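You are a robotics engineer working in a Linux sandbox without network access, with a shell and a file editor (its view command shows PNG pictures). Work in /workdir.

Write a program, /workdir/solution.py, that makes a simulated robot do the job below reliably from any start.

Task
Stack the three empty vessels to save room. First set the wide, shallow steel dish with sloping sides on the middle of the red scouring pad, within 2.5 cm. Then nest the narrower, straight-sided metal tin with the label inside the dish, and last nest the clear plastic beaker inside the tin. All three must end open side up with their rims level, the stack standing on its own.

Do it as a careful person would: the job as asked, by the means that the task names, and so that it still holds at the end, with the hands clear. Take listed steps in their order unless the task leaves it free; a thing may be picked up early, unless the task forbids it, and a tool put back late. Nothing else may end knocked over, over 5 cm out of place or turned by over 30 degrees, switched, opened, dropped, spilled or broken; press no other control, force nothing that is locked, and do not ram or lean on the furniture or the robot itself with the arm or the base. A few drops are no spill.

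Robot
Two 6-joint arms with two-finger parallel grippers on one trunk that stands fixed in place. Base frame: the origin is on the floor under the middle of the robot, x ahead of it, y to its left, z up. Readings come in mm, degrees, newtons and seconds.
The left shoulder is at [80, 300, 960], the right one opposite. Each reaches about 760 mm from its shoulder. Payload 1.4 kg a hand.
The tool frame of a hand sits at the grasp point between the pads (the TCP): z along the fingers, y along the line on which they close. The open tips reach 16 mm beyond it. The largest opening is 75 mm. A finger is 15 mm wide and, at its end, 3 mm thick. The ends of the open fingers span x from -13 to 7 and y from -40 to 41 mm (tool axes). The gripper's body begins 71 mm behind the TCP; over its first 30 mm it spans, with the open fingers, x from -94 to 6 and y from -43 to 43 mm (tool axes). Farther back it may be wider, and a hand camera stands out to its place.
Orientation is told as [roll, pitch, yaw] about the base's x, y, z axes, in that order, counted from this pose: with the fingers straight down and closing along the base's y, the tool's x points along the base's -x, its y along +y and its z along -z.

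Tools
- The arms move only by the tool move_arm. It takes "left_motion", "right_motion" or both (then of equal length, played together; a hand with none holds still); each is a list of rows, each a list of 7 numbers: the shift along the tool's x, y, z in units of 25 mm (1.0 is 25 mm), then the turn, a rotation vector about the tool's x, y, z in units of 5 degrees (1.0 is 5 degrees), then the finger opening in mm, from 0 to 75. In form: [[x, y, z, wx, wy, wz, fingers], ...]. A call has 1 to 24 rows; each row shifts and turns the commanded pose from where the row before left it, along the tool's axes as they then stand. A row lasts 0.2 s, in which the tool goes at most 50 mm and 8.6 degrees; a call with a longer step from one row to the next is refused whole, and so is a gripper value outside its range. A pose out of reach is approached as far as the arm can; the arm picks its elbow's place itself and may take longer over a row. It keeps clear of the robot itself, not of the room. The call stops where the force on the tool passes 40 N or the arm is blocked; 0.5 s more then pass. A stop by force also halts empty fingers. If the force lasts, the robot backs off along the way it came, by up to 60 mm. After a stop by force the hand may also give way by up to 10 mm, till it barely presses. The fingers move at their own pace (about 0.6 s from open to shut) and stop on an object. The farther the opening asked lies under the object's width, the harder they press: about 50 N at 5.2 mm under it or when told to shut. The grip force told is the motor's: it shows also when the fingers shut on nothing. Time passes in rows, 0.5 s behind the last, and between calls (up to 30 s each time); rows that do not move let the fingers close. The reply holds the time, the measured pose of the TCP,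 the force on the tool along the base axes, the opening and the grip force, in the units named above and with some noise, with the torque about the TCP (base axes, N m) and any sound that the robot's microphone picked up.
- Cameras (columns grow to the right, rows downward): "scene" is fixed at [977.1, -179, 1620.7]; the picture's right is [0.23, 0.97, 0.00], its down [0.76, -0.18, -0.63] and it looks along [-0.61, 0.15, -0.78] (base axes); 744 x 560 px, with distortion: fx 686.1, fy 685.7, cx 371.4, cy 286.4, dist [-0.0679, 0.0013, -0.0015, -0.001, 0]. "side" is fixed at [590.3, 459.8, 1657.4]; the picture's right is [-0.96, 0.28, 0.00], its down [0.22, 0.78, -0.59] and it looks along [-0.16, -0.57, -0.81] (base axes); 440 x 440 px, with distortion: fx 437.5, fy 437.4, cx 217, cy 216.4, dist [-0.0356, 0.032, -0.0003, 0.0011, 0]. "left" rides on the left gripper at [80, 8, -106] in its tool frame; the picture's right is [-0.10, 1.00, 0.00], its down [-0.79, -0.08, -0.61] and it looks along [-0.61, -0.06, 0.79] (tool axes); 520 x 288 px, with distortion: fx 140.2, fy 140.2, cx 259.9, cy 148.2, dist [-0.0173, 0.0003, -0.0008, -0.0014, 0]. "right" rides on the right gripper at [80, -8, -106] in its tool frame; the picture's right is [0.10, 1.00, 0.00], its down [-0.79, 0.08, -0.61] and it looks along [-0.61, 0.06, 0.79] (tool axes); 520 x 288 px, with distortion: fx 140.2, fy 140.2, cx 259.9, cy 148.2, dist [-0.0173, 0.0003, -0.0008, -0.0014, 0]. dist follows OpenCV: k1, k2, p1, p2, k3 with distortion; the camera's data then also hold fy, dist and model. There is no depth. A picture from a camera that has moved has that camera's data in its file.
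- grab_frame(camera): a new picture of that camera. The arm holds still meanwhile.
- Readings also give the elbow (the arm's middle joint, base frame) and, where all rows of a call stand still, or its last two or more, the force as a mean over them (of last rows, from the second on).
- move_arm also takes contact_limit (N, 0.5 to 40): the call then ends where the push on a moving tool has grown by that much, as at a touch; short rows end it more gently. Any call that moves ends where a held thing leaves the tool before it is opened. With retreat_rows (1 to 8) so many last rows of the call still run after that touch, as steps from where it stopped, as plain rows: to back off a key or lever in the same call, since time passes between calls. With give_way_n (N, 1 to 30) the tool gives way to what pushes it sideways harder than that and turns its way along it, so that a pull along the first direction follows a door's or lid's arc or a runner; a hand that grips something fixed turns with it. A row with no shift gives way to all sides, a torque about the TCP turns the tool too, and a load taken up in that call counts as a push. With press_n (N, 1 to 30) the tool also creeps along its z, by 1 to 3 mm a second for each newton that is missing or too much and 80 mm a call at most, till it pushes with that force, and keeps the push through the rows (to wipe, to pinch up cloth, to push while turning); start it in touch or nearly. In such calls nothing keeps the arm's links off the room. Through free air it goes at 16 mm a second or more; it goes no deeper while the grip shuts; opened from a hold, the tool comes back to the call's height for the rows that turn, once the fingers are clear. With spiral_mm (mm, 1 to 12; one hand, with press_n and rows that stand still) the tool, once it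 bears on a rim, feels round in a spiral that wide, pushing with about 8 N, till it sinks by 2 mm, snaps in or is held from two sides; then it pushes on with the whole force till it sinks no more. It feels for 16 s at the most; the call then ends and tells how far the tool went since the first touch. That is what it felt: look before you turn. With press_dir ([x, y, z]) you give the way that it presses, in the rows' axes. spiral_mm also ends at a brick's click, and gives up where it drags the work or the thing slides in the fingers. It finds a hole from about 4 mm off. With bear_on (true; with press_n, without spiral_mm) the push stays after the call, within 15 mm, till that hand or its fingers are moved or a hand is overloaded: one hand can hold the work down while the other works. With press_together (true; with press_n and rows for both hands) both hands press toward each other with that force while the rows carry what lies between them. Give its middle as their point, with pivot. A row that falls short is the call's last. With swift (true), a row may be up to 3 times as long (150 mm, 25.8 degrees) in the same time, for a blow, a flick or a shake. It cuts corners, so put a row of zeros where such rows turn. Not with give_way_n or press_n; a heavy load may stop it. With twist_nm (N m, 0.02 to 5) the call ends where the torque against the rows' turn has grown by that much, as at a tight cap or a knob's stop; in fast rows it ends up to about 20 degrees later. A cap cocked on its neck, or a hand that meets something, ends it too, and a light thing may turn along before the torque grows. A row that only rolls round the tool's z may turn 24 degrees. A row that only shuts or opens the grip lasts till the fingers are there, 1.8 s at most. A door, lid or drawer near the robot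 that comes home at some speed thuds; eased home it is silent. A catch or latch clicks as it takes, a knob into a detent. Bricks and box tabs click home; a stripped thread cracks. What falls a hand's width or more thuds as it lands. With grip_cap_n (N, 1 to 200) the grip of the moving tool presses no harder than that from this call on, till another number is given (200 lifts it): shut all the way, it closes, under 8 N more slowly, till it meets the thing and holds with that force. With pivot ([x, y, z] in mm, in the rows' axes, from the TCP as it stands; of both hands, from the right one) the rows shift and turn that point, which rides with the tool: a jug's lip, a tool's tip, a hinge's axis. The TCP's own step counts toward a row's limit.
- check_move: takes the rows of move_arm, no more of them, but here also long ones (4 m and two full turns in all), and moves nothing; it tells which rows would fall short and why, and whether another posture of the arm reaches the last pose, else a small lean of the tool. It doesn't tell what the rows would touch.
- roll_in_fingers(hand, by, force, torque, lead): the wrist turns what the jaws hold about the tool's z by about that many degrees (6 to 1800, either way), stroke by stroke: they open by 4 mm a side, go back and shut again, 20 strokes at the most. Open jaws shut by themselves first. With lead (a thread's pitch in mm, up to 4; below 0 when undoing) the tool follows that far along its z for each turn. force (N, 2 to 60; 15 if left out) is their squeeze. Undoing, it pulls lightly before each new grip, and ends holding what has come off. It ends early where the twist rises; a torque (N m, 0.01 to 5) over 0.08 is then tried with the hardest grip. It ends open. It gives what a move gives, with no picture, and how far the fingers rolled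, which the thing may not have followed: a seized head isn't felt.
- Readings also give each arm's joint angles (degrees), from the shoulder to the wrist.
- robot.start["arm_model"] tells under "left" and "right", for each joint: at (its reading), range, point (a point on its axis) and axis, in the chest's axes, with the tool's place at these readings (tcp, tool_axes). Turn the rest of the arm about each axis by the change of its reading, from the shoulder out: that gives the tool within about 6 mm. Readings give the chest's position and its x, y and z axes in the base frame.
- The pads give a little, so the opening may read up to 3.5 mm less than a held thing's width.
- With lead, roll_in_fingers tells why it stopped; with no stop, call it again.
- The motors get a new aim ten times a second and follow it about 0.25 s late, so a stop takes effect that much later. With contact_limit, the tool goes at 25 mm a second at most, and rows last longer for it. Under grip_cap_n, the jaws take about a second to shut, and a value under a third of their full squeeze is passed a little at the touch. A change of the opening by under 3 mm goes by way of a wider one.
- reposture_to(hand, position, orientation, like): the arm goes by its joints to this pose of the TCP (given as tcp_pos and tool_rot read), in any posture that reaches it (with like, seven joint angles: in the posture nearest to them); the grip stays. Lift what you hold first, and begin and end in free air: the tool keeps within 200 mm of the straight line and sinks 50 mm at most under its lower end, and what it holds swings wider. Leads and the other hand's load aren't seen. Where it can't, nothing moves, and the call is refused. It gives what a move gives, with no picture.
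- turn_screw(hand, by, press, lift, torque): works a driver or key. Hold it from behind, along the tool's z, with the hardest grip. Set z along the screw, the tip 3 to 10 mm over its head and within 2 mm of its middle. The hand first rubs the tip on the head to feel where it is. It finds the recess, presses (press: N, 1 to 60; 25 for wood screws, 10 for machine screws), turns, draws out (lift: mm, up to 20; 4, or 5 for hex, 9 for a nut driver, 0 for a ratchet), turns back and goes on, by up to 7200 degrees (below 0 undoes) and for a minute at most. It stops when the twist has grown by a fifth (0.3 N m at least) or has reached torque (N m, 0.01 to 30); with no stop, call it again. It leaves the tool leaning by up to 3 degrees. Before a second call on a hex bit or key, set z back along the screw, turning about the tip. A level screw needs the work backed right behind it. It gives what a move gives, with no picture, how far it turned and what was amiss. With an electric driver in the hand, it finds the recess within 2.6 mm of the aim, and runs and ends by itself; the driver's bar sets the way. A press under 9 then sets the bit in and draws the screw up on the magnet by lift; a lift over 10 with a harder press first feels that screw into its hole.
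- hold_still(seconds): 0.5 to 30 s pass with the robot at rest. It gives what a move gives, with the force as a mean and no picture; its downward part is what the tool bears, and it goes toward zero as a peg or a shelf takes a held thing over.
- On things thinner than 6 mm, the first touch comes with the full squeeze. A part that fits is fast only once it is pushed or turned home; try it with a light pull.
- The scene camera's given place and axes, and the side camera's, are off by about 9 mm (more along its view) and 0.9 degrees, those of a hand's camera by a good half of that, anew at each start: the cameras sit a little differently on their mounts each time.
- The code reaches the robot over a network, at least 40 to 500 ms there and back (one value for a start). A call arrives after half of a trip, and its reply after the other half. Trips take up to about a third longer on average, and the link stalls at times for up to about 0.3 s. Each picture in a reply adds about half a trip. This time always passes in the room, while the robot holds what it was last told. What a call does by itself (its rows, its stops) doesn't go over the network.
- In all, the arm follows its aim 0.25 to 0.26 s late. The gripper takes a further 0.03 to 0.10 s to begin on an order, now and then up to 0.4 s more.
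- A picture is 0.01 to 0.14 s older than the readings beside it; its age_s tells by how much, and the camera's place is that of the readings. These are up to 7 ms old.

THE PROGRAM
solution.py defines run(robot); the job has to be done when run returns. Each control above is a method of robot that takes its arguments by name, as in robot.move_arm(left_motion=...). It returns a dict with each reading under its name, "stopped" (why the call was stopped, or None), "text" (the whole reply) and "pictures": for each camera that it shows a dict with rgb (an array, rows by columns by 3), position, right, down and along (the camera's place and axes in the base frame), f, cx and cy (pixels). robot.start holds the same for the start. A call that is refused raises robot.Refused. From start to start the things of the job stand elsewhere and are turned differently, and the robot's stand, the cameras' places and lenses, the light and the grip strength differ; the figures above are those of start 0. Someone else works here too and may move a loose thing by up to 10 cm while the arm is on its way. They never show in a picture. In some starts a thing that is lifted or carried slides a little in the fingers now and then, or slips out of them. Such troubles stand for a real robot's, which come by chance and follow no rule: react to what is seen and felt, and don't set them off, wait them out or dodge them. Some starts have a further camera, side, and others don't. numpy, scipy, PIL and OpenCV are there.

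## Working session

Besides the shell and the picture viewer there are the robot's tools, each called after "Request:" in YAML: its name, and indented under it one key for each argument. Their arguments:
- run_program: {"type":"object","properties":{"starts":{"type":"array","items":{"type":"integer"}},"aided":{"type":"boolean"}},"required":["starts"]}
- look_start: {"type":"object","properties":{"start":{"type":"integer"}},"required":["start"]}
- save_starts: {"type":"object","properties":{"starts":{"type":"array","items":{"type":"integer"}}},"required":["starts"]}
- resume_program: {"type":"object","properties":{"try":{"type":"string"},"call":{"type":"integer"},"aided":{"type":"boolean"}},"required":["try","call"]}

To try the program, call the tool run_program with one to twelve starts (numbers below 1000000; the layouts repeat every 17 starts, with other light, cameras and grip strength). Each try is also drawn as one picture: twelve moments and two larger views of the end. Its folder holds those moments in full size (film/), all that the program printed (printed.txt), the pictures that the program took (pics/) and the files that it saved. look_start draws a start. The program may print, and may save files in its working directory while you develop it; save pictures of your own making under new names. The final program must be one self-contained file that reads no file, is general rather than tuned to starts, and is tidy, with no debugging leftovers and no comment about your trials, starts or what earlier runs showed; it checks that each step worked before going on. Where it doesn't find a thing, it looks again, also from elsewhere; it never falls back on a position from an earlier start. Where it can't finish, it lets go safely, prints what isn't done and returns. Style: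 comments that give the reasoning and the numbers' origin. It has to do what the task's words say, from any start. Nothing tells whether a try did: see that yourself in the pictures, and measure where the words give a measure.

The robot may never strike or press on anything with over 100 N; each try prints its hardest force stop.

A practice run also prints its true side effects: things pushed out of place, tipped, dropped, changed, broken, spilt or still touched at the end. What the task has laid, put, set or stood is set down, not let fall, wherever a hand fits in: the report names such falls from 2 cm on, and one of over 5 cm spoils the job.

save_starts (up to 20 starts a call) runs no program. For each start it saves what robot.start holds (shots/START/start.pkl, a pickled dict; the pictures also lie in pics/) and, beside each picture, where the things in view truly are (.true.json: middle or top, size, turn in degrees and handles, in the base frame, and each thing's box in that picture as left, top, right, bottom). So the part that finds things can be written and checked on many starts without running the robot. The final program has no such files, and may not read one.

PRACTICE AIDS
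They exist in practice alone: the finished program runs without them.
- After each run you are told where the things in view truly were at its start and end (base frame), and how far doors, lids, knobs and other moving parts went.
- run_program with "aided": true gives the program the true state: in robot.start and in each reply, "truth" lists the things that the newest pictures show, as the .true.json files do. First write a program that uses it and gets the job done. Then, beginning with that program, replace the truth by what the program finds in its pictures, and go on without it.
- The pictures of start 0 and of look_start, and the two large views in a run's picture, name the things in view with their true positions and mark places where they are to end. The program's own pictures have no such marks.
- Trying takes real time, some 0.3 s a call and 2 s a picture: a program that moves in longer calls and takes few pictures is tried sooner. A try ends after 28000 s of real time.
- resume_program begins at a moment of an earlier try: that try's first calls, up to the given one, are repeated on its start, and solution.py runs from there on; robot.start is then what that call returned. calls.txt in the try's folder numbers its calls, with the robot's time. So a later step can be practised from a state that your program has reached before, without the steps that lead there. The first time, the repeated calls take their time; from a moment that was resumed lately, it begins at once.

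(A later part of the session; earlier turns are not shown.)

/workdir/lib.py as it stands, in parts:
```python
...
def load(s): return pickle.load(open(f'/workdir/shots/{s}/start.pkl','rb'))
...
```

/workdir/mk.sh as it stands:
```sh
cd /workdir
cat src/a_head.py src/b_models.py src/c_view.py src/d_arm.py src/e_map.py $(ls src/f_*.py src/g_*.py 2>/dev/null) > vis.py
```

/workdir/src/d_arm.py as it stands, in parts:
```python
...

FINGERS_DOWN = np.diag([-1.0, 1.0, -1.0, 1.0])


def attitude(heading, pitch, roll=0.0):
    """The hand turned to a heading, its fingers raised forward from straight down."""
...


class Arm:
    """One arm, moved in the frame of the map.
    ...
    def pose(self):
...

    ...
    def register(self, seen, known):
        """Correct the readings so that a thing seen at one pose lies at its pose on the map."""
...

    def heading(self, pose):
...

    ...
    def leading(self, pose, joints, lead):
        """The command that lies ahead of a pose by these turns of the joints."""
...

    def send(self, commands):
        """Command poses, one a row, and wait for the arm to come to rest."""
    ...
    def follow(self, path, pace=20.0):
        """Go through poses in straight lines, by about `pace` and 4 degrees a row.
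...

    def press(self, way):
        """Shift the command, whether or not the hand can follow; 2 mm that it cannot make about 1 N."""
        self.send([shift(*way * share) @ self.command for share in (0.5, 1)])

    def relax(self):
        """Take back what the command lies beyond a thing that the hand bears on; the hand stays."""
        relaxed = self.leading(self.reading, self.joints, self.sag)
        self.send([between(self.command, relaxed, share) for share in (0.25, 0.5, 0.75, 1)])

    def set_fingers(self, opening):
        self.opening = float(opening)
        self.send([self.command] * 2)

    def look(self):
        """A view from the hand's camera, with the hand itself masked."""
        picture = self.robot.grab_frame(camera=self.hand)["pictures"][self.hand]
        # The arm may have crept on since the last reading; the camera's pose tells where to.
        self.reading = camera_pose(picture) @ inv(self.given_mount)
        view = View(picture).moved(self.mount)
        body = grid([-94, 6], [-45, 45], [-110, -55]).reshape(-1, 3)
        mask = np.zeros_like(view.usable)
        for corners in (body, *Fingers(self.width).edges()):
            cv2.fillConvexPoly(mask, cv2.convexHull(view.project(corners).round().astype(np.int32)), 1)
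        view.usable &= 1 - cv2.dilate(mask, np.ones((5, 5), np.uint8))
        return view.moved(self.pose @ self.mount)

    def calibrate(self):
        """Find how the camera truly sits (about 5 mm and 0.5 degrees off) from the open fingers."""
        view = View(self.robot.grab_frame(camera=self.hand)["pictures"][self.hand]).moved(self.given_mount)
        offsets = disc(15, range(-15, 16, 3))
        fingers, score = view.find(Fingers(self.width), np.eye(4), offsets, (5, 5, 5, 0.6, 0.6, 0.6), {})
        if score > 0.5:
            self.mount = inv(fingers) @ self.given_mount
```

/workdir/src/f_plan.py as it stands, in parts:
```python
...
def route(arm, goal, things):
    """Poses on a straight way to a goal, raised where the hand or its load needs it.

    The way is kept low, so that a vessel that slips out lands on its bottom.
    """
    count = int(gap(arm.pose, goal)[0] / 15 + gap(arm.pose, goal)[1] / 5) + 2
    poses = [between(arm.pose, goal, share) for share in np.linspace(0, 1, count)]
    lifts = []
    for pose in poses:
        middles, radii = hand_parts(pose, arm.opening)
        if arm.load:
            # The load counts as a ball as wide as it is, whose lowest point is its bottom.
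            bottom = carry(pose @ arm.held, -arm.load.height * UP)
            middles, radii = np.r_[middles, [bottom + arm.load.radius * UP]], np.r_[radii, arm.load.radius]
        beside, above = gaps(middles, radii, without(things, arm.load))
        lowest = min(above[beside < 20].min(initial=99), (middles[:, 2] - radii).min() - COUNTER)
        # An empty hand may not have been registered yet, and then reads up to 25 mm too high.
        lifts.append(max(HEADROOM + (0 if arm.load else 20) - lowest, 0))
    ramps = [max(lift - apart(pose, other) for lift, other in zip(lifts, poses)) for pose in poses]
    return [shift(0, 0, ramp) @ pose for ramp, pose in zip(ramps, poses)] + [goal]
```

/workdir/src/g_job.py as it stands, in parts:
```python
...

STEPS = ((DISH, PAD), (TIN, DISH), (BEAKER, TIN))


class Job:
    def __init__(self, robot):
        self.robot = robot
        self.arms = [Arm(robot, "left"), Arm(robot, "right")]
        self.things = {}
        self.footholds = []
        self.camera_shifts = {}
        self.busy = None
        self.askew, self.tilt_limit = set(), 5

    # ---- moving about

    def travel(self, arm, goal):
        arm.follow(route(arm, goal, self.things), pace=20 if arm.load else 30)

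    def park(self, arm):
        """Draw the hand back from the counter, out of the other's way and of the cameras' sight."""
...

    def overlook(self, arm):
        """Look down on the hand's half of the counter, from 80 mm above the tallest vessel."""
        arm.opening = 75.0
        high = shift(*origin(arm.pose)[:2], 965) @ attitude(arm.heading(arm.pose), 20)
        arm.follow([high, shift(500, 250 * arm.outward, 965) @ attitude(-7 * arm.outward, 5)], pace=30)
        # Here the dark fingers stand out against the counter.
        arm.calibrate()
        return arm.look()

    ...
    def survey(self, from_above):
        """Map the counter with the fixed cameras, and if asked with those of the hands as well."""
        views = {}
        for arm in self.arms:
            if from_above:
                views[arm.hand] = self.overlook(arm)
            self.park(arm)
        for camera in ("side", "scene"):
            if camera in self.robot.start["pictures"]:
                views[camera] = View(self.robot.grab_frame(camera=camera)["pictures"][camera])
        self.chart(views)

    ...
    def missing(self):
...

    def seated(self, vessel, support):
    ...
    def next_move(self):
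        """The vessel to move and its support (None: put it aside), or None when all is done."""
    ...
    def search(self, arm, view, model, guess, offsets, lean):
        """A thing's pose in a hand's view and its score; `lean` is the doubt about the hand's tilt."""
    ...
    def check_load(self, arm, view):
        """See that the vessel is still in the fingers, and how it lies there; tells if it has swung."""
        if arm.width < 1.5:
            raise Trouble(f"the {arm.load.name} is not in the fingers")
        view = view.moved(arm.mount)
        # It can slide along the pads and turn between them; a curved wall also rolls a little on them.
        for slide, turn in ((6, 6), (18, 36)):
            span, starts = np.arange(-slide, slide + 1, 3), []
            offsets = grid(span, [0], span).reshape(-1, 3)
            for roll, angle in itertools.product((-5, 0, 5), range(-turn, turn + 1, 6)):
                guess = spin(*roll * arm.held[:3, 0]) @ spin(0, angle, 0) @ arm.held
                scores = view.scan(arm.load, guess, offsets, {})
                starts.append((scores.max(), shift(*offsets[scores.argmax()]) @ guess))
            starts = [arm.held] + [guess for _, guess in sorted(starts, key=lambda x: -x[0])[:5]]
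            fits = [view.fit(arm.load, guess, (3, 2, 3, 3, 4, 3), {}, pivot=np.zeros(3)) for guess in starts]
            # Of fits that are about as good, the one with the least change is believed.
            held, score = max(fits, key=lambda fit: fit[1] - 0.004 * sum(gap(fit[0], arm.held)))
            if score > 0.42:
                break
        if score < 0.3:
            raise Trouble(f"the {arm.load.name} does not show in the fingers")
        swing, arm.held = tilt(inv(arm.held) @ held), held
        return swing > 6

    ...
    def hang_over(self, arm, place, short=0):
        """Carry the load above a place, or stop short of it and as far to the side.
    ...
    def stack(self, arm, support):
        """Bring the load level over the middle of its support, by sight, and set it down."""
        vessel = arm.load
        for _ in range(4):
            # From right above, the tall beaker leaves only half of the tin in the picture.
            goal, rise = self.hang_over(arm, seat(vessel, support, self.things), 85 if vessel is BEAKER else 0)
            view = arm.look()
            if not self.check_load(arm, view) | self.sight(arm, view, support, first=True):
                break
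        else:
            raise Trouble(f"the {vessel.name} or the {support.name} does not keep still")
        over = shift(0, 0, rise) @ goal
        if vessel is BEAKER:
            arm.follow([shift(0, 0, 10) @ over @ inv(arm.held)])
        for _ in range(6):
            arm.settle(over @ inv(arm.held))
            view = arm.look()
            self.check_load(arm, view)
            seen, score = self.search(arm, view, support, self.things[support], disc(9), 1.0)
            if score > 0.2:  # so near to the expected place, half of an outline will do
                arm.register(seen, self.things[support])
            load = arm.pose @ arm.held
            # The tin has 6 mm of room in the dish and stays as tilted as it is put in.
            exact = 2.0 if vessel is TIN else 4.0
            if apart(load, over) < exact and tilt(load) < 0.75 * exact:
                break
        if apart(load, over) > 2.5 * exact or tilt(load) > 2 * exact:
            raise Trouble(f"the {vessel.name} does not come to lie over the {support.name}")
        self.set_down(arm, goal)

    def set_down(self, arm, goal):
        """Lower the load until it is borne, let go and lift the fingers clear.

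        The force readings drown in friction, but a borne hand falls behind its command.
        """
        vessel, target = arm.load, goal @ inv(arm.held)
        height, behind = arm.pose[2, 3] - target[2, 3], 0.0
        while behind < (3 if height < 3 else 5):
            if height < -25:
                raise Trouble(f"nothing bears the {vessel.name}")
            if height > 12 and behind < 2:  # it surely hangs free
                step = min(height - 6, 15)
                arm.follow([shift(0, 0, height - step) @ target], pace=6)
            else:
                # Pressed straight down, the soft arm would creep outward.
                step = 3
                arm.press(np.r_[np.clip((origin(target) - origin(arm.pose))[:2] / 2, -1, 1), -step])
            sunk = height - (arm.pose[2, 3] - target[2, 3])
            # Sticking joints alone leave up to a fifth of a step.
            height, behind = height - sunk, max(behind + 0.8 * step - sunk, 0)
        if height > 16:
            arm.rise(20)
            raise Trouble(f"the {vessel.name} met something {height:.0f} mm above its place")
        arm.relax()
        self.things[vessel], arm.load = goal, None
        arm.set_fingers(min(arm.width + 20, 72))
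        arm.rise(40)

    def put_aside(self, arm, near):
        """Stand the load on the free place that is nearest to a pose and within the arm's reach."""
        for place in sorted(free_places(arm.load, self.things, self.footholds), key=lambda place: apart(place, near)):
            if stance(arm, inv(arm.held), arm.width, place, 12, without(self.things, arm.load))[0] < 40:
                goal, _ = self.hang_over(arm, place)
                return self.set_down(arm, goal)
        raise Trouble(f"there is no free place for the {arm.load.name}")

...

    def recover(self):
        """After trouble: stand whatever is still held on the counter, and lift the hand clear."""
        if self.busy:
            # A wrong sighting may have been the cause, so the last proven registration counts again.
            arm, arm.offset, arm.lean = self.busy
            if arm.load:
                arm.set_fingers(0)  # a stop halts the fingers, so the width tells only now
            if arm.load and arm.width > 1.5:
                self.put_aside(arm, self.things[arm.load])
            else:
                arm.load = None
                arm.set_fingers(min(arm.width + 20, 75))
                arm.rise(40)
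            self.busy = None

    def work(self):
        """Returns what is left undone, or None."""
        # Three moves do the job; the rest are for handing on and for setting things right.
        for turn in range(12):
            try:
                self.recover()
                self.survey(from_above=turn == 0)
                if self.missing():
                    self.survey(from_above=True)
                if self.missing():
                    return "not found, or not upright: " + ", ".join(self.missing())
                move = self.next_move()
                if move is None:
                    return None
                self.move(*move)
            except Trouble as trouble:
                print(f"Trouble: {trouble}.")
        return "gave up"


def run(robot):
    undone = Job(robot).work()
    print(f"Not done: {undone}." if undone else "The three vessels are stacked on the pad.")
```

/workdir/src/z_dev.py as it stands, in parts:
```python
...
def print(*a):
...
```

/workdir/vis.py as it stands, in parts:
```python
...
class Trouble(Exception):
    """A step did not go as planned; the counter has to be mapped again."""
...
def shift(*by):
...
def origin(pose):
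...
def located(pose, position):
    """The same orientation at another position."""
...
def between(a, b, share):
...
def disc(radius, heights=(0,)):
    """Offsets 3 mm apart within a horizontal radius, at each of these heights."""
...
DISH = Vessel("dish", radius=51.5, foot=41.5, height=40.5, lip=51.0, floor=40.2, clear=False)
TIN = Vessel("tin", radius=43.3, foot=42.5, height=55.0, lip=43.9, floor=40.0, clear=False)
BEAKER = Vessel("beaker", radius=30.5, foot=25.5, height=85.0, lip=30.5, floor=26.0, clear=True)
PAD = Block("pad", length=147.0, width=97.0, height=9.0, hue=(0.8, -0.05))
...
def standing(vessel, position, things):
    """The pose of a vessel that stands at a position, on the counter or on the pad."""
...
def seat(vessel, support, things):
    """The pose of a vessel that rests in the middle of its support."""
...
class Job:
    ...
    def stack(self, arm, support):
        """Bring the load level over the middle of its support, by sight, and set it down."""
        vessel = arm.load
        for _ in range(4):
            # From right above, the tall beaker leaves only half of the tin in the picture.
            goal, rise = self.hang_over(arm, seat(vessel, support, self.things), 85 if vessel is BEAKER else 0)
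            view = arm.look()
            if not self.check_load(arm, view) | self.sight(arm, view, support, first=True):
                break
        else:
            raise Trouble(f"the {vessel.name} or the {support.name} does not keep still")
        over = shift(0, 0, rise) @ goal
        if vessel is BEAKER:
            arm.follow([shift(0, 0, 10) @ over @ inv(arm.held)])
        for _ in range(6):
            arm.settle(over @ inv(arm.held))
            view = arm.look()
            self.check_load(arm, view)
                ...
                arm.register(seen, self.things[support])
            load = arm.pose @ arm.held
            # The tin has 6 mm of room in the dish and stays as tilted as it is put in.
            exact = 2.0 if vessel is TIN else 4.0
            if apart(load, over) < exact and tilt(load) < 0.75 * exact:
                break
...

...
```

View /workdir/pics/b1.png

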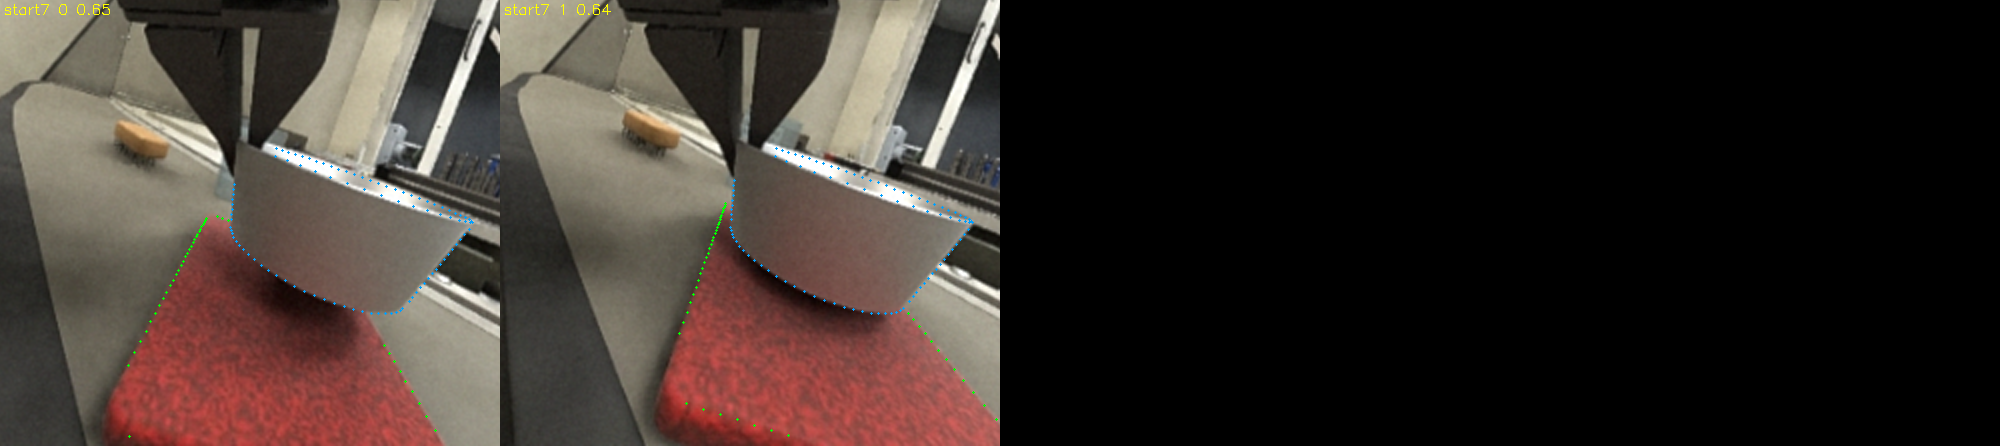

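```bash
cd /workdir; cp -r src src_v010; python - <<'EOF'
import re
p='src/g_job.py';s=open(p).read()
def rep(a,b):
    global s
    assert s.count(a)==1,(s.count(a),a)
    s=s.replace(a,b)
rep('''STEPS = ((DISH, PAD), (TIN, DISH), (BEAKER, TIN))


class Job:
    def __init__(self, robot):
        self.robot = robot
        self.arms = [Arm(robot, "left"), Arm(robot, "right")]
        self.things = {}
        self.footholds = []
        self.camera_shifts = {}
        self.busy = None
        self.askew, self.tilt_limit = set(), 5
''','''STEPS = ((DISH, PAD), (TIN, DISH), (BEAKER, TIN))
# With the load right above them, the ends of the pad and half of the tin are hidden or
# out of the picture; so a support is first looked at from this far back and aside.
STAND_OFF = {PAD: 45, DISH: 0, TIN: 85}


class Job:
    def __init__(self, robot):
        self.robot = robot
        self.arms = [Arm(robot, "left"), Arm(robot, "right")]
        self.things = {}  # the map
        self.footholds = []  # where things have stood, and so where there is counter
        self.camera_shifts = {}  # from a camera's own positions to the map's
        self.busy = None  # the arm at work, and its last proven registration
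        self.askew, self.tilt_limit = set(), 5
        # How far to the side the hands look down: each over the middle of its half, then further in and out.
        self.posts = itertools.cycle((250, 140, 340))
''')
rep('''    def overlook(self, arm):
        """Look down on the hand's half of the counter, from 80 mm above the tallest vessel."""''','''    def overlook(self, arm, post):
        """Look down on the hand's half of the counter, from 50 mm above the finished stack."""''')
rep('''        arm.follow([high, shift(500, 250 * arm.outward, 965) @ attitude(-7 * arm.outward, 5)], pace=30)''',
'''        place = shift(500, post * arm.outward, 965)
        arm.follow([high, place @ attitude(arm.heading(place), 5)], pace=30)''')
rep('''        views = {}
        for arm in self.arms:
            if from_above:
                views[arm.hand] = self.overlook(arm)
''','''        views, post = {}, from_above and next(self.posts)
        for arm in self.arms:
            if from_above:
                views[arm.hand] = self.overlook(arm, post)
''')
rep('''            # From right above, the tall beaker leaves only half of the tin in the picture.
            goal, rise = self.hang_over(arm, seat(vessel, support, self.things), 85 if vessel is BEAKER else 0)
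''','''            goal, rise = self.hang_over(arm, seat(vessel, support, self.things), STAND_OFF[support])
''')
rep('''        if vessel is BEAKER:
            arm.follow([shift(0, 0, 10) @ over @ inv(arm.held)])
''','''        if STAND_OFF[support]:
            self.travel(arm, over @ inv(arm.held))
''')
rep('''            seen, score = self.search(arm, view, support, self.things[support], disc(9), 1.0)
            if score > 0.2:  # so near to the expected place, half of an outline will do
                arm.register(seen, self.things[support])
''','''            if support is not PAD:  # without its ends, the pad's outline would fit anywhere along it
                seen, score = self.search(arm, view, support, self.things[support], disc(9), 1.0)
                if score > 0.2:  # so near to the expected place, half of a round outline will do
                    arm.register(seen, self.things[support])
''')
a=s.index('    def set_down(self, arm, goal):');b=s.index('    def put_aside')
s=s[:a]+'''    def set_down(self, arm, goal):
        height = arm.lower(goal @ inv(arm.held))
        # A vessel that has caught on a rim stops 25 mm or more above its place.
        if height > 16:
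            arm.rise(20)
            raise Trouble(f"the {arm.load.name} met something {height:.0f} mm above its place")
        self.things[arm.load] = goal
        arm.let_go()

'''+s[b:]
a=s.index('    def recover(self):')
s=s[:a]+'''    def recover(self):
        """After trouble: stand whatever is still held on the counter, and lift the hand clear."""
        if self.busy:
            # A wrong sighting may have been the cause, so the last proven registration counts again.
            arm, arm.offset, arm.lean = self.busy
            if arm.load:
                arm.set_fingers(0)  # a stop halts the fingers, so the width tells only now
            if arm.load and arm.width > EMPTY:
                self.put_aside(arm, self.things[arm.load])
            else:
                arm.let_go()
            self.busy = None

    def work(self):
        """Map the counter, move a vessel, and so on, until the map shows the finished stack."""
        unsure = True
        # Three moves do the job; the rest are for handing on and for setting things right.
        for moves_left in range(14, -1, -1):
            try:
                self.recover()
                self.survey(from_above=unsure)
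                for _ in range(3):
                    if self.missing():
                        self.survey(from_above=True)
                move = None if self.missing() else self.next_move()
                if move is None or not moves_left:
                    return
                self.move(*move)
                unsure = False
            except Trouble as trouble:
                print(f"Trouble: {trouble}.")
                unsure = True

    def leave(self):
        """Whatever has happened, end with empty hands drawn back; a load is stood right where it hangs."""
        for arm in self.arms:
            try:
                if arm.load:
                    arm.lower(standing(arm.load, origin(arm.pose @ arm.held), self.things) @ inv(arm.held))
                    self.things.pop(arm.load, None)
                    arm.let_go()
                self.park(arm)
            except Trouble as trouble:
                print(f"Trouble: {trouble}.")

    def undone(self):
        if self.missing():
            return [f"the {name} is not found, or not upright" for name in self.missing()]
        return [f"the {vessel.name} does not sit level in the middle of the {support.name}"
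                for vessel, support in STEPS if not self.seated(vessel, support)]


def run(robot):
    job = Job(robot)
    try:
        job.work()
    finally:
        job.leave()
    print(f"Not done: {'; '.join(job.undone())}." if job.undone() else "The three vessels are stacked on the pad.")
'''
rep('if arm.width < 1.5:','if arm.width < EMPTY:')
open(p,'w').write(s)

p='src/d_arm.py';s=open(p).read()
rep('''FINGERS_DOWN = np.diag([-1.0, 1.0, -1.0, 1.0])
''','''FINGERS_DOWN = np.diag([-1.0, 1.0, -1.0, 1.0])
EMPTY = 1.5  # shut fingers read 0 on nothing, and 3.5 to 5.5 on a metal wall
''')
a=s.index('    def press(self, way):');b=s.index('    def look(self):')
s=s[:a]+'''    def press(self, way):
        """Shift the command, whether or not the hand can follow; 2 mm that it cannot make about 1 N."""
        self.send([shift(*way * share) @ self.command for share in (0.5, 1)])

    def lower(self, target):
        """Go down towards a pose until the load is borne; tells how far above the pose that is.

        The force readings drown in friction, but a borne hand falls behind its command.
        """
        height, behind = self.pose[2, 3] - target[2, 3], 0.0
        while behind < (3 if height < 3 else 5):
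            if height < -25:
                raise Trouble(f"nothing bears the {self.load.name}")
            if height > 12 and behind < 2:  # it surely hangs free
                step = min(height - 6, 15)
                self.follow([shift(0, 0, height - step) @ target], pace=6)
            else:
                # Pressed straight down, the soft arm would creep outward.
                step = 3
                self.press(np.r_[np.clip((origin(target) - origin(self.pose))[:2] / 2, -1, 1), -step])
            sunk = height - (self.pose[2, 3] - target[2, 3])
            # Sticking joints alone leave up to a fifth of a step.
            height, behind = height - sunk, max(behind + 0.8 * step - sunk, 0)
        return height

    def set_fingers(self, opening):
        self.opening = float(opening)
        self.send([self.command] * 2)

    def let_go(self):
        """Open the fingers by 10 mm a side and lift their tips 15 mm over the rim."""
        # First the command is taken back to where the hand is, lest it jump once it is no longer borne.
        relaxed = self.leading(self.reading, self.joints, self.sag)
        self.send([between(self.command, relaxed, share) for share in (0.25, 0.5, 0.75, 1)])
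        self.load = None
        self.set_fingers(min(self.width + 20, 72))
        self.rise(40)

'''+s[b:]
open(p,'w').write(s)

p='src/f_plan.py';s=open(p).read()
rep('''    """Poses on a straight way to a goal, raised where the hand or its load needs it.
''','''    """Poses on a straight way to a goal, raised where the hand or its load needs it, the goal included.
''')
rep('''for ramp, pose in zip(ramps, poses)] + [goal]''','''for ramp, pose in zip(ramps, poses)]''')
open(p,'w').write(s)
EOF
grep -n "def test\|held thing" -r runs/010_start14/calls.txt | head; python - <<'EOF'
import sys; sys.path.insert(0,'/workdir')
import pickle
L=pickle.load(open('/workdir/runs/010_start14/log.pkl','rb'))
for e in L:
    if e[0]=='move' and 86<e[2]['time_s']<91:
        r=e[2];print(r['time_s'],r['stopped'],r['right_gripper_width'],r['right_gripper_force'],r['right_tcp_pos'],len(list(e[1].values())[0]),[k for k in r if 'sound' in k], r['text'][-200:].replace('\n',' | ') if r['stopped'] else '')
EOF
```

```text
86.5 None 5.5 55.0 [632.9, -377.5, 859.4] 3 [] 
88.3 None 0.0 39.5 [630.2, -377.1, 884.4] 6 [] 
89.3 stopped in row 1 (right hand): the held thing left the tool; the commanded pose is now the measured one 0.0 40.2 [629.6, -376.4, 883.1] 3 [] est position: [0.1, -0.0, 960.0] | chest axes: [[1.0, 0.0, 0.0], [0.0, 1.0, 0.0], [0.0, 0.0, 1.0]] | stopped in row 1 (right hand): the held thing left the tool; the commanded pose is now the measured one
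90.6 None 0.0 39.8 [629.6, -376.4, 883.2] 3 [] 
```

```bash
cd /workdir; python - <<'EOF'
p='src/g_job.py';s=open(p).read()
a='''                    arm.lower(standing(arm.load, origin(arm.pose @ arm.held), self.things) @ inv(arm.held))
                    self.things.pop(arm.load, None)
'''
b='''                    load = arm.pose @ arm.held
                    place = self.things[arm.load] = standing(arm.load, origin(load), self.things)
                    arm.lower(located(load, origin(place)) @ inv(arm.held))
'''
assert a in s;s=s.replace(a,b);open(p,'w').write(s)
p='src/d_arm.py';s=open(p).read()
a='''        self.set_fingers(min(self.width + 20, 72))
'''
b='''        self.set_fingers(min(self.width + 20, 72))  # any wider, the tips would not clear the tin's mouth
'''
assert a in s;s=s.replace(a,b);open(p,'w').write(s)
EOF
sh dev.sh; python -c "import solution" && python -m pyflakes vis.py 2>&1 | head; cat mk.sh dev.sh; ls runs | tail -3
```

```text
python3.13: No module named pyflakes
cd /workdir
cat src/a_head.py src/b_models.py src/c_view.py src/d_arm.py src/e_map.py $(ls src/f_*.py src/g_*.py 2>/dev/null) > vis.py
cd /workdir; sh mk.sh; cat vis.py src/z_dev.py > solution.py; python -c "import solution"
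010_start5
010_start6
010_start7
```

Request:
run_program:
  starts: [41,58,35,36,37,38,39,44]
  aided: true

```text
start 41: the program ran to its end; ended at 202 s after 99 calls; force stops 0; side effects: none; picture: runs/011_start41/film.png
truly, at the start (base frame, mm): weighing dish middle [574.0, -141.0, 820.0], turned 45.0 degrees; scouring pad middle [551.0, 84.0, 805.0], turned 45.0 degrees; scrap tin middle [553.0, -304.0, 828.0], turned 7.0 degrees; degreaser beaker middle [647.0, 226.0, 843.0], turned 161.0 degrees; nail brush middle [575.0, 338.0, 817.0], turned -90.0 degrees; jaws drawer middle [652.0, 285.0, 687.0], slid to 0.0 (shut 0.0, open 420.0); green start button middle [736.0, -335.0, 850.0], slid to -0.0 (shut 0.0, open 4.0); black stop button middle [736.0, -385.0, 850.0], slid to -0.0 (shut 0.0, open 4.0); blue count clear button middle [736.0, -435.0, 850.0], slid to -0.0 (shut 0.0, open 4.0); cell light switch middle [732.0, -506.0, 852.0], turned to 90.0 degrees (shut 0.0, open 90.0); console emergency stop middle [719.0, -550.0, 935.0], slid to 0.0 (shut 0.0, open 8.0); collets drawer middle [652.0, 285.0, 557.0], slid to 0.0 (shut 0.0, open 420.0); main switch middle [732.0, -581.0, 852.0], turned to 90.0 degrees (shut 0.0, open 90.0)
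truly, at the end (base frame, mm): weighing dish middle [561.0, 93.0, 829.0], turned 71.0 degrees; scouring pad middle [552.0, 85.0, 804.0], turned 45.0 degrees; scrap tin middle [561.0, 92.0, 852.0], turned 40.0 degrees; degreaser beaker middle [567.0, 86.0, 871.0], turned 145.0 degrees; nail brush middle [575.0, 338.0, 817.0], turned -90.0 degrees; green start button middle [736.0, -335.0, 850.0], slid to -0.0 (shut 0.0, open 4.0); black stop button middle [736.0, -385.0, 850.0], slid to -0.0 (shut 0.0, open 4.0); console emergency stop middle [719.0, -550.0, 935.0], slid to 0.0 (shut 0.0, open 8.0); jaws drawer middle [652.0, 285.0, 687.0], slid to 0.0 (shut 0.0, open 420.0)
truly, parts that move: jaws drawer slides from 0 (shut) to 420 (open) mm: 0 at the start, 0 to 0 on the way, 0 at the end; green start button slides from 0 (shut) to 4 (open) mm: -0 at the start, -0 to -0 on the way, -0 at the end; black stop button slides from 0 (shut) to 4 (open) mm: -0 at the start, -0 to -0 on the way, -0 at the end; blue count clear button slides from 0 (shut) to 4 (open) mm: -0 at the start, -0 to -0 on the way, -0 at the end; cell light switch turns from 0 (shut) to 90 (open) degrees: 90 at the start, 90 to 90 on the way, 90 at the end; console emergency stop slides from 0 (shut) to 8 (open) mm: 0 at the start, 0 to 0 on the way, 0 at the end; collets drawer slides from 0 (shut) to 420 (open) mm: 0 at the start, 0 to 0 on the way, 0 at the end; main switch turns from 0 (shut) to 90 (open) degrees: 90 at the start, 90 to 90 on the way, 90 at the end
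The three vessels are stacked on the pad.

start 58: the program ran to its end; ended at 404 s after 202 calls; force stops 0; side effects: concentrate tipped; picture: runs/011_start58/film.png
truly, at the start (base frame, mm): weighing dish middle [574.0, -141.0, 820.0], turned 45.0 degrees; scouring pad middle [551.0, 84.0, 805.0], turned 45.0 degrees; scrap tin middle [553.0, -304.0, 828.0], turned 7.0 degrees; degreaser beaker middle [647.0, 226.0, 843.0], turned 161.0 degrees; nail brush middle [575.0, 338.0, 817.0], turned -90.0 degrees; jaws drawer middle [652.0, 285.0, 687.0], slid to 0.0 (shut 0.0, open 420.0); green start button middle [736.0, -335.0, 850.0], slid to -0.0 (shut 0.0, open 4.0); black stop button middle [736.0, -385.0, 850.0], slid to -0.0 (shut 0.0, open 4.0); blue count clear button middle [736.0, -435.0, 850.0], slid to -0.0 (shut 0.0, open 4.0); cell light switch middle [732.0, -506.0, 852.0], turned to 90.0 degrees (shut 0.0, open 90.0); console emergency stop middle [719.0, -550.0, 935.0], slid to 0.0 (shut 0.0, open 8.0); collets drawer middle [652.0, 285.0, 557.0], slid to 0.0 (shut 0.0, open 420.0); main switch middle [732.0, -581.0, 852.0], turned to 90.0 degrees (shut 0.0, open 90.0)
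truly, at the end (base frame, mm): weighing dish middle [563.0, 87.0, 829.0], turned 77.0 degrees; scouring pad middle [553.0, 84.0, 804.0], turned 45.0 degrees; scrap tin middle [564.0, 84.0, 852.0], turned 40.0 degrees; degreaser beaker middle [377.0, -14.0, 29.0], turned 136.0 degrees; nail brush middle [575.0, 338.0, 817.0], turned -90.0 degrees; green start button middle [736.0, -335.0, 850.0], slid to -0.0 (shut 0.0, open 4.0); black stop button middle [736.0, -385.0, 850.0], slid to -0.0 (shut 0.0, open 4.0); jaws drawer middle [652.0, 285.0, 687.0], slid to 0.0 (shut 0.0, open 420.0); blue count clear button middle [736.0, -435.0, 850.0], slid to -0.0 (shut 0.0, open 4.0); console emergency stop middle [719.0, -550.0, 935.0], slid to 0.0 (shut 0.0, open 8.0)
truly, parts that move: jaws drawer slides from 0 (shut) to 420 (open) mm: 0 at the start, 0 to 0 on the way, 0 at the end; green start button slides from 0 (shut) to 4 (open) mm: -0 at the start, -0 to -0 on the way, -0 at the end; black stop button slides from 0 (shut) to 4 (open) mm: -0 at the start, -0 to -0 on the way, -0 at the end; blue count clear button slides from 0 (shut) to 4 (open) mm: -0 at the start, -0 to -0 on the way, -0 at the end; cell light switch turns from 0 (shut) to 90 (open) degrees: 90 at the start, 90 to 90 on the way, 90 at the end; console emergency stop slides from 0 (shut) to 8 (open) mm: 0 at the start, 0 to 0 on the way, 0 at the end; collets drawer slides from 0 (shut) to 420 (open) mm: 0 at the start, 0 to 0 on the way, 0 at the end; main switch turns from 0 (shut) to 90 (open) degrees: 90 at the start, 90 to 90 on the way, 90 at the end
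Trouble: the beaker met something 57 mm above its place.
Trouble: the beaker met something 26 mm above its place.
Trouble: the beaker does not come to lie over the tin.
Trouble: there is no free place for the beaker.
Trouble: there is no free place for the beaker.
Trouble: there is no free place for the beaker.
Trouble: there is no free place for the beaker.
Trouble: there is no free place for the beaker.
Trouble: there is no free place for the beaker.
Trouble: there is no free place for the beaker.
Trouble: there is no free place for the beaker.
Trouble: there is no free place for the beaker.
Trouble: there is no free place for the beaker.
Not done: the beaker does not sit level in the middle of the tin.

start 35: the program ran to its end; ended at 563 s after 204 calls; force stops 0; side effects: none; picture: runs/011_start35/film.png
truly, at the start (base frame, mm): weighing dish middle [543.0, -193.0, 820.0], turned 171.0 degrees; scouring pad middle [682.0, -31.0, 805.0], turned 149.0 degrees; scrap tin middle [655.0, -461.0, 828.0], turned -10.0 degrees; degreaser beaker middle [537.0, 63.0, 843.0], turned 148.0 degrees; nail brush middle [625.0, 228.0, 817.0], turned -90.0 degrees; jaws drawer middle [702.0, 235.0, 687.0], slid to 0.0 (shut 0.0, open 420.0); green start button middle [786.0, -385.0, 850.0], slid to -0.0 (shut 0.0, open 4.0); black stop button middle [786.0, -435.0, 850.0], slid to -0.0 (shut 0.0, open 4.0); blue count clear button middle [786.0, -485.0, 850.0], slid to -0.0 (shut 0.0, open 4.0)
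truly, at the end (base frame, mm): weighing dish middle [705.0, -6.0, 829.0], turned 141.0 degrees; scouring pad middle [682.0, -31.0, 804.0], turned 149.0 degrees; scrap tin middle [655.0, -461.0, 828.0], turned -10.0 degrees; degreaser beaker middle [537.0, 63.0, 843.0], turned 148.0 degrees; nail brush middle [625.0, 228.0, 817.0], turned -90.0 degrees
truly, parts that move: jaws drawer slides from 0 (shut) to 420 (open) mm: 0 at the start, 0 to 0 on the way, 0 at the end; green start button slides from 0 (shut) to 4 (open) mm: -0 at the start, -0 to -0 on the way, -0 at the end; black stop button slides from 0 (shut) to 4 (open) mm: -0 at the start, -0 to -0 on the way, -0 at the end; blue count clear button slides from 0 (shut) to 4 (open) mm: -0 at the start, -0 to -0 on the way, -0 at the end; collets drawer slides from 0 (shut) to 420 (open) mm: 0 at the start, 0 to 0 on the way, 0 at the end; cell light switch turns from 0 (shut) to 90 (open) degrees: 90 at the start, 90 to 90 on the way, 90 at the end; console emergency stop slides from 0 (shut) to 8 (open) mm: 0 at the start, 0 to 0 on the way, 0 at the end; narrow cupboard door turns from 0 (shut) to 100 (open) degrees: 0 at the start, 0 to 0 on the way, 0 at the end
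Trouble: the dish does not come to lie over the pad.
Trouble: no hand can move the dish to its place.
Trouble: no hand can move the dish to its place.
Trouble: no hand can move the dish to its place.
Trouble: no hand can move the dish to its place.
Trouble: no hand can move the dish to its place.
Trouble: no hand can move the dish to its place.
Trouble: no hand can move the dish to its place.
Trouble: no hand can move the dish to its place.
Trouble: no hand can move the dish to its place.
Trouble: no hand can move the dish to its place.
Trouble: no hand can move the dish to its place.
Trouble: no hand can move the dish to its place.
Not done: the dish does not sit level in the middle of the pad; the tin does not sit level in the middle of the dish; the beaker does not sit level in the middle of the tin.

start 36: the program ran to its end; ended at 104 s after 62 calls; force stops 0; side effects: none; picture: runs/011_start36/film.png
truly, at the start (base frame, mm): weighing dish middle [522.0, -25.0, 820.0], turned -122.0 degrees; scouring pad middle [505.0, 179.0, 805.0], turned 82.0 degrees; scrap tin middle [649.0, -228.0, 828.0], turned 80.0 degrees; degreaser beaker middle [556.0, 330.0, 843.0], turned -178.0 degrees; nail brush middle [575.0, 440.0, 817.0], turned -90.0 degrees; jaws drawer middle [652.0, 185.0, 687.0], slid to 0.0 (shut 0.0, open 420.0); green start button middle [736.0, -435.0, 850.0], slid to -0.0 (shut 0.0, open 4.0); black stop button middle [736.0, -485.0, 850.0], slid to -0.0 (shut 0.0, open 4.0); blue count clear button middle [736.0, -535.0, 850.0], slid to -0.0 (shut 0.0, open 4.0); collets drawer middle [652.0, 185.0, 557.0], slid to 0.0 (shut 0.0, open 420.0)
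truly, at the end (base frame, mm): weighing dish middle [570.0, 190.0, 827.0], turned -114.0 degrees; scouring pad middle [506.0, 180.0, 804.0], turned 82.0 degrees; scrap tin middle [649.0, -228.0, 828.0], turned 80.0 degrees; degreaser beaker middle [556.0, 330.0, 843.0], turned -178.0 degrees; nail brush middle [575.0, 440.0, 817.0], turned -90.0 degrees; jaws drawer middle [652.0, 185.0, 687.0], slid to 0.0 (shut 0.0, open 420.0); green start button middle [736.0, -435.0, 850.0], slid to -0.0 (shut 0.0, open 4.0); black stop button middle [736.0, -485.0, 850.0], slid to -0.0 (shut 0.0, open 4.0)
truly, parts that move: jaws drawer slides from 0 (shut) to 420 (open) mm: 0 at the start, 0 to 0 on the way, 0 at the end; green start button slides from 0 (shut) to 4 (open) mm: -0 at the start, -0 to -0 on the way, -0 at the end; black stop button slides from 0 (shut) to 4 (open) mm: -0 at the start, -0 to -0 on the way, -0 at the end; blue count clear button slides from 0 (shut) to 4 (open) mm: -0 at the start, -0 to -0 on the way, -0 at the end; collets drawer slides from 0 (shut) to 420 (open) mm: 0 at the start, 0 to 0 on the way, 0 at the end; cell light switch turns from 0 (shut) to 90 (open) degrees: 90 at the start, 90 to 90 on the way, 90 at the end; console emergency stop slides from 0 (shut) to 8 (open) mm: 0 at the start, 0 to 0 on the way, 0 at the end
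Trouble: the right camera does not see the dish.
Trouble: the left arm was stopped: row 1 steps farther than a row can; nothing moved.
Trouble: the left arm was stopped: row 1 steps farther than a row can; nothing moved.
Trouble: the left arm was stopped: row 1 steps farther than a row can; nothing moved.
Trouble: the left arm was stopped: row 1 steps farther than a row can; nothing moved.
Trouble: the left arm was stopped: row 1 steps farther than a row can; nothing moved.
Trouble: the left arm was stopped: row 1 steps farther than a row can; nothing moved.
Trouble: the left arm was stopped: row 1 steps farther than a row can; nothing moved.
Trouble: the left arm was stopped: row 1 steps farther than a row can; nothing moved.
Trouble: the left arm was stopped: row 1 steps farther than a row can; nothing moved.
Trouble: the left arm was stopped: row 1 steps farther than a row can; nothing moved.
Trouble: the left arm was stopped: row 1 steps farther than a row can; nothing moved.
Trouble: the left arm was stopped: row 1 steps farther than a row can; nothing moved.
Trouble: the left arm was stopped: row 1 steps farther than a row can; nothing moved.
Trouble: the left arm was stopped: row 1 steps farther than a row can; nothing moved.
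Not done: the dish does not sit level in the middle of the pad; the tin does not sit level in the middle of the dish; the beaker does not sit level in the middle of the tin.

start 37: the program ran to its end; ended at 1054 s after 479 calls; force stops 0; side effects: none; picture: runs/011_start37/film.png
truly, at the start (base frame, mm): weighing dish middle [529.0, -94.0, 820.0], turned -177.0 degrees; scouring pad middle [616.0, 60.0, 805.0], turned 12.0 degrees; scrap tin middle [584.0, -332.0, 828.0], turned -6.0 degrees; degreaser beaker middle [546.0, 177.0, 843.0], turned -29.0 degrees; nail brush middle [575.0, 338.0, 817.0], turned -90.0 degrees; jaws drawer middle [652.0, 285.0, 687.0], slid to 0.0 (shut 0.0, open 420.0); green start button middle [736.0, -335.0, 850.0], slid to -0.0 (shut 0.0, open 4.0); black stop button middle [736.0, -385.0, 850.0], slid to -0.0 (shut 0.0, open 4.0); blue count clear button middle [736.0, -435.0, 850.0], slid to -0.0 (shut 0.0, open 4.0); cell light switch middle [732.0, -506.0, 852.0], turned to 90.0 degrees (shut 0.0, open 90.0); console emergency stop middle [719.0, -550.0, 935.0], slid to 0.0 (shut 0.0, open 8.0); collets drawer middle [652.0, 285.0, 557.0], slid to 0.0 (shut 0.0, open 420.0); main switch middle [732.0, -581.0, 852.0], turned to 90.0 degrees (shut 0.0, open 90.0)
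truly, at the end (base frame, mm): weighing dish middle [528.0, -99.0, 820.0], turned 159.0 degrees; scouring pad middle [628.0, 61.0, 805.0], turned 10.0 degrees; scrap tin middle [584.0, -332.0, 828.0], turned -6.0 degrees; degreaser beaker middle [546.0, 177.0, 843.0], turned -29.0 degrees; nail brush middle [575.0, 338.0, 817.0], turned -90.0 degrees; black stop button middle [736.0, -385.0, 850.0], slid to -0.0 (shut 0.0, open 4.0); green start button middle [736.0, -335.0, 850.0], slid to -0.0 (shut 0.0, open 4.0); console emergency stop middle [719.0, -550.0, 935.0], slid to 0.0 (shut 0.0, open 8.0); blue count clear button middle [736.0, -435.0, 850.0], slid to -0.0 (shut 0.0, open 4.0); jaws drawer middle [652.0, 285.0, 687.0], slid to 0.0 (shut 0.0, open 420.0); cell light switch middle [732.0, -506.0, 852.0], turned to 90.0 degrees (shut 0.0, open 90.0)
truly, parts that move: jaws drawer slides from 0 (shut) to 420 (open) mm: 0 at the start, 0 to 0 on the way, 0 at the end; green start button slides from 0 (shut) to 4 (open) mm: -0 at the start, -0 to -0 on the way, -0 at the end; black stop button slides from 0 (shut) to 4 (open) mm: -0 at the start, -0 to -0 on the way, -0 at the end; blue count clear button slides from 0 (shut) to 4 (open) mm: -0 at the start, -0 to -0 on the way, -0 at the end; cell light switch turns from 0 (shut) to 90 (open) degrees: 90 at the start, 90 to 90 on the way, 90 at the end; console emergency stop slides from 0 (shut) to 8 (open) mm: 0 at the start, 0 to 0 on the way, 0 at the end; collets drawer slides from 0 (shut) to 420 (open) mm: 0 at the start, 0 to 0 on the way, 0 at the end; main switch turns from 0 (shut) to 90 (open) degrees: 90 at the start, 90 to 90 on the way, 90 at the end
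Trouble: the dish met something 20 mm above its place.
Trouble: the dish met something 21 mm above its place.
Trouble: the dish met something 21 mm above its place.
Trouble: the dish met something 20 mm above its place.
Trouble: the dish met something 20 mm above its place.
Trouble: the dish met something 20 mm above its place.
Trouble: the dish met something 18 mm above its place.
Trouble: the dish met something 16 mm above its place.
Not done: the dish does not sit level in the middle of the pad; the tin does not sit level in the middle of the dish; the beaker does not sit level in the middle of the tin.

start 38: the program ran to its end; ended at 641 s after 338 calls; force stops 0; side effects: none; picture: runs/011_start38/film.png
truly, at the start (base frame, mm): weighing dish middle [667.0, -269.0, 820.0], turned -26.0 degrees; scouring pad middle [584.0, -75.0, 805.0], turned -22.0 degrees; scrap tin middle [675.0, -446.0, 828.0], turned -98.0 degrees; degreaser beaker middle [559.0, 90.0, 843.0], turned -178.0 degrees; nail brush middle [625.0, 183.0, 817.0], turned -90.0 degrees; jaws drawer middle [702.0, 235.0, 687.0], slid to 0.0 (shut 0.0, open 420.0); green start button middle [786.0, -385.0, 850.0], slid to -0.0 (shut 0.0, open 4.0); black stop button middle [786.0, -435.0, 850.0], slid to -0.0 (shut 0.0, open 4.0); blue count clear button middle [786.0, -485.0, 850.0], slid to -0.0 (shut 0.0, open 4.0)
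truly, at the end (base frame, mm): weighing dish middle [593.0, -70.0, 829.0], turned 32.0 degrees; scouring pad middle [591.0, -72.0, 804.0], turned -22.0 degrees; scrap tin middle [594.0, -71.0, 853.0], turned -71.0 degrees; degreaser beaker middle [599.0, -69.0, 872.0], turned 168.0 degrees; nail brush middle [625.0, 183.0, 817.0], turned -90.0 degrees
truly, parts that move: jaws drawer slides from 0 (shut) to 420 (open) mm: 0 at the start, 0 to 0 on the way, 0 at the end; green start button slides from 0 (shut) to 4 (open) mm: -0 at the start, -0 to -0 on the way, -0 at the end; black stop button slides from 0 (shut) to 4 (open) mm: -0 at the start, -0 to -0 on the way, -0 at the end; blue count clear button slides from 0 (shut) to 4 (open) mm: -0 at the start, -0 to -0 on the way, -0 at the end; cell light switch turns from 0 (shut) to 90 (open) degrees: 90 at the start, 90 to 90 on the way, 90 at the end; console emergency stop slides from 0 (shut) to 8 (open) mm: 0 at the start, 0 to 0 on the way, 0 at the end; main switch turns from 0 (shut) to 90 (open) degrees: 90 at the start, 90 to 90 on the way, 90 at the end; narrow cupboard door turns from 0 (shut) to 100 (open) degrees: 0 at the start, 0 to 0 on the way, 0 at the end
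Trouble: the dish met something 16 mm above its place.
Trouble: the dish met something 18 mm above its place.
The three vessels are stacked on the pad.

start 39: the program ran to its end; ended at 890 s after 425 calls; force stops 0; side effects: none; picture: runs/011_start39/film.png
truly, at the start (base frame, mm): weighing dish middle [602.0, -21.0, 820.0], turned -80.0 degrees; scouring pad middle [589.0, 195.0, 805.0], turned 96.0 degrees; scrap tin middle [553.0, -205.0, 828.0], turned -150.0 degrees; degreaser beaker middle [710.0, 464.0, 843.0], turned 142.0 degrees; nail brush middle [625.0, 490.0, 817.0], turned -90.0 degrees; jaws drawer middle [702.0, 235.0, 687.0], slid to 0.0 (shut 0.0, open 420.0); green start button middle [786.0, -385.0, 850.0], slid to -0.0 (shut 0.0, open 4.0); black stop button middle [786.0, -435.0, 850.0], slid to -0.0 (shut 0.0, open 4.0); blue count clear button middle [786.0, -485.0, 850.0], slid to -0.0 (shut 0.0, open 4.0)
truly, at the end (base frame, mm): weighing dish middle [605.0, 179.0, 829.0], turned -53.0 degrees; scouring pad middle [596.0, 194.0, 804.0], turned 97.0 degrees; scrap tin middle [605.0, 179.0, 853.0], turned -121.0 degrees; degreaser beaker middle [606.0, 181.0, 872.0], turned 101.0 degrees; nail brush middle [625.0, 490.0, 817.0], turned -90.0 degrees
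truly, parts that move: jaws drawer slides from 0 (shut) to 420 (open) mm: 0 at the start, 0 to 0 on the way, 0 at the end; green start button slides from 0 (shut) to 4 (open) mm: -0 at the start, -0 to -0 on the way, -0 at the end; black stop button slides from 0 (shut) to 4 (open) mm: -0 at the start, -0 to -0 on the way, -0 at the end; blue count clear button slides from 0 (shut) to 4 (open) mm: -0 at the start, -0 to -0 on the way, -0 at the end; cell light switch turns from 0 (shut) to 90 (open) degrees: 90 at the start, 90 to 90 on the way, 90 at the end; console emergency stop slides from 0 (shut) to 8 (open) mm: 0 at the start, 0 to 0 on the way, 0 at the end; collets drawer slides from 0 (shut) to 420 (open) mm: 0 at the start, 0 to 0 on the way, 0 at the end; blanks drawer slides from 0 (shut) to 420 (open) mm: 0 at the start, 0 to 0 on the way, 0 at the end
Trouble: the dish met something 20 mm above its place.
Not done: the dish does not sit level in the middle of the pad.

start 44: the program ran to its end; ended at 430 s after 232 calls; force stops 0; side effects: none; picture: runs/011_start44/film.png
truly, at the start (base frame, mm): weighing dish middle [651.0, 79.0, 820.0], turned -117.0 degrees; scouring pad middle [614.0, 237.0, 805.0], turned 179.0 degrees; scrap tin middle [580.0, -67.0, 828.0], turned 104.0 degrees; degreaser beaker middle [636.0, 372.0, 843.0], turned 68.0 degrees; nail brush middle [575.0, 506.0, 817.0], turned -90.0 degrees; jaws drawer middle [652.0, 285.0, 687.0], slid to 0.0 (shut 0.0, open 420.0); green start button middle [736.0, -335.0, 850.0], slid to -0.0 (shut 0.0, open 4.0); black stop button middle [736.0, -385.0, 850.0], slid to -0.0 (shut 0.0, open 4.0); blue count clear button middle [736.0, -435.0, 850.0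], slid to -0.0 (shut 0.0, open 4.0); cell light switch middle [732.0, -506.0, 852.0], turned to 90.0 degrees (shut 0.0, open 90.0); console emergency stop middle [719.0, -550.0, 935.0], slid to 0.0 (shut 0.0, open 8.0); collets drawer middle [652.0, 285.0, 557.0], slid to 0.0 (shut 0.0, open 420.0); main switch middle [732.0, -581.0, 852.0], turned to 90.0 degrees (shut 0.0, open 90.0)
truly, at the end (base frame, mm): weighing dish middle [625.0, 233.0, 829.0], turned -81.0 degrees; scouring pad middle [622.0, 238.0, 804.0], turned -180.0 degrees; scrap tin middle [624.0, 232.0, 853.0], turned -179.0 degrees; degreaser beaker middle [627.0, 232.0, 872.0], turned 46.0 degrees; nail brush middle [575.0, 506.0, 817.0], turned -90.0 degrees; black stop button middle [736.0, -385.0, 850.0], slid to -0.0 (shut 0.0, open 4.0); console emergency stop middle [719.0, -550.0, 935.0], slid to 0.0 (shut 0.0, open 8.0); green start button middle [736.0, -335.0, 850.0], slid to -0.0 (shut 0.0, open 4.0); blue count clear button middle [736.0, -435.0, 850.0], slid to -0.0 (shut 0.0, open 4.0); cell light switch middle [732.0, -506.0, 852.0], turned to 90.0 degrees (shut 0.0, open 90.0)
truly, parts that move: jaws drawer slides from 0 (shut) to 420 (open) mm: 0 at the start, 0 to 0 on the way, 0 at the end; green start button slides from 0 (shut) to 4 (open) mm: -0 at the start, -0 to -0 on the way, -0 at the end; black stop button slides from 0 (shut) to 4 (open) mm: -0 at the start, -0 to -0 on the way, -0 at the end; blue count clear button slides from 0 (shut) to 4 (open) mm: -0 at the start, -0 to -0 on the way, -0 at the end; cell light switch turns from 0 (shut) to 90 (open) degrees: 90 at the start, 90 to 90 on the way, 90 at the end; console emergency stop slides from 0 (shut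) to 8 (open) mm: 0 at the start, 0 to 0 on the way, 0 at the end; collets drawer slides from 0 (shut) to 420 (open) mm: 0 at the start, 0 to 0 on the way, 0 at the end; main switch turns from 0 (shut) to 90 (open) degrees: 90 at the start, 90 to 90 on the way, 90 at the end
Trouble: the left arm was stopped: stopped in row 8 (left hand): the held thing left the tool; the commanded pose is now the measured one.
The three vessels are stacked on the pad.
```

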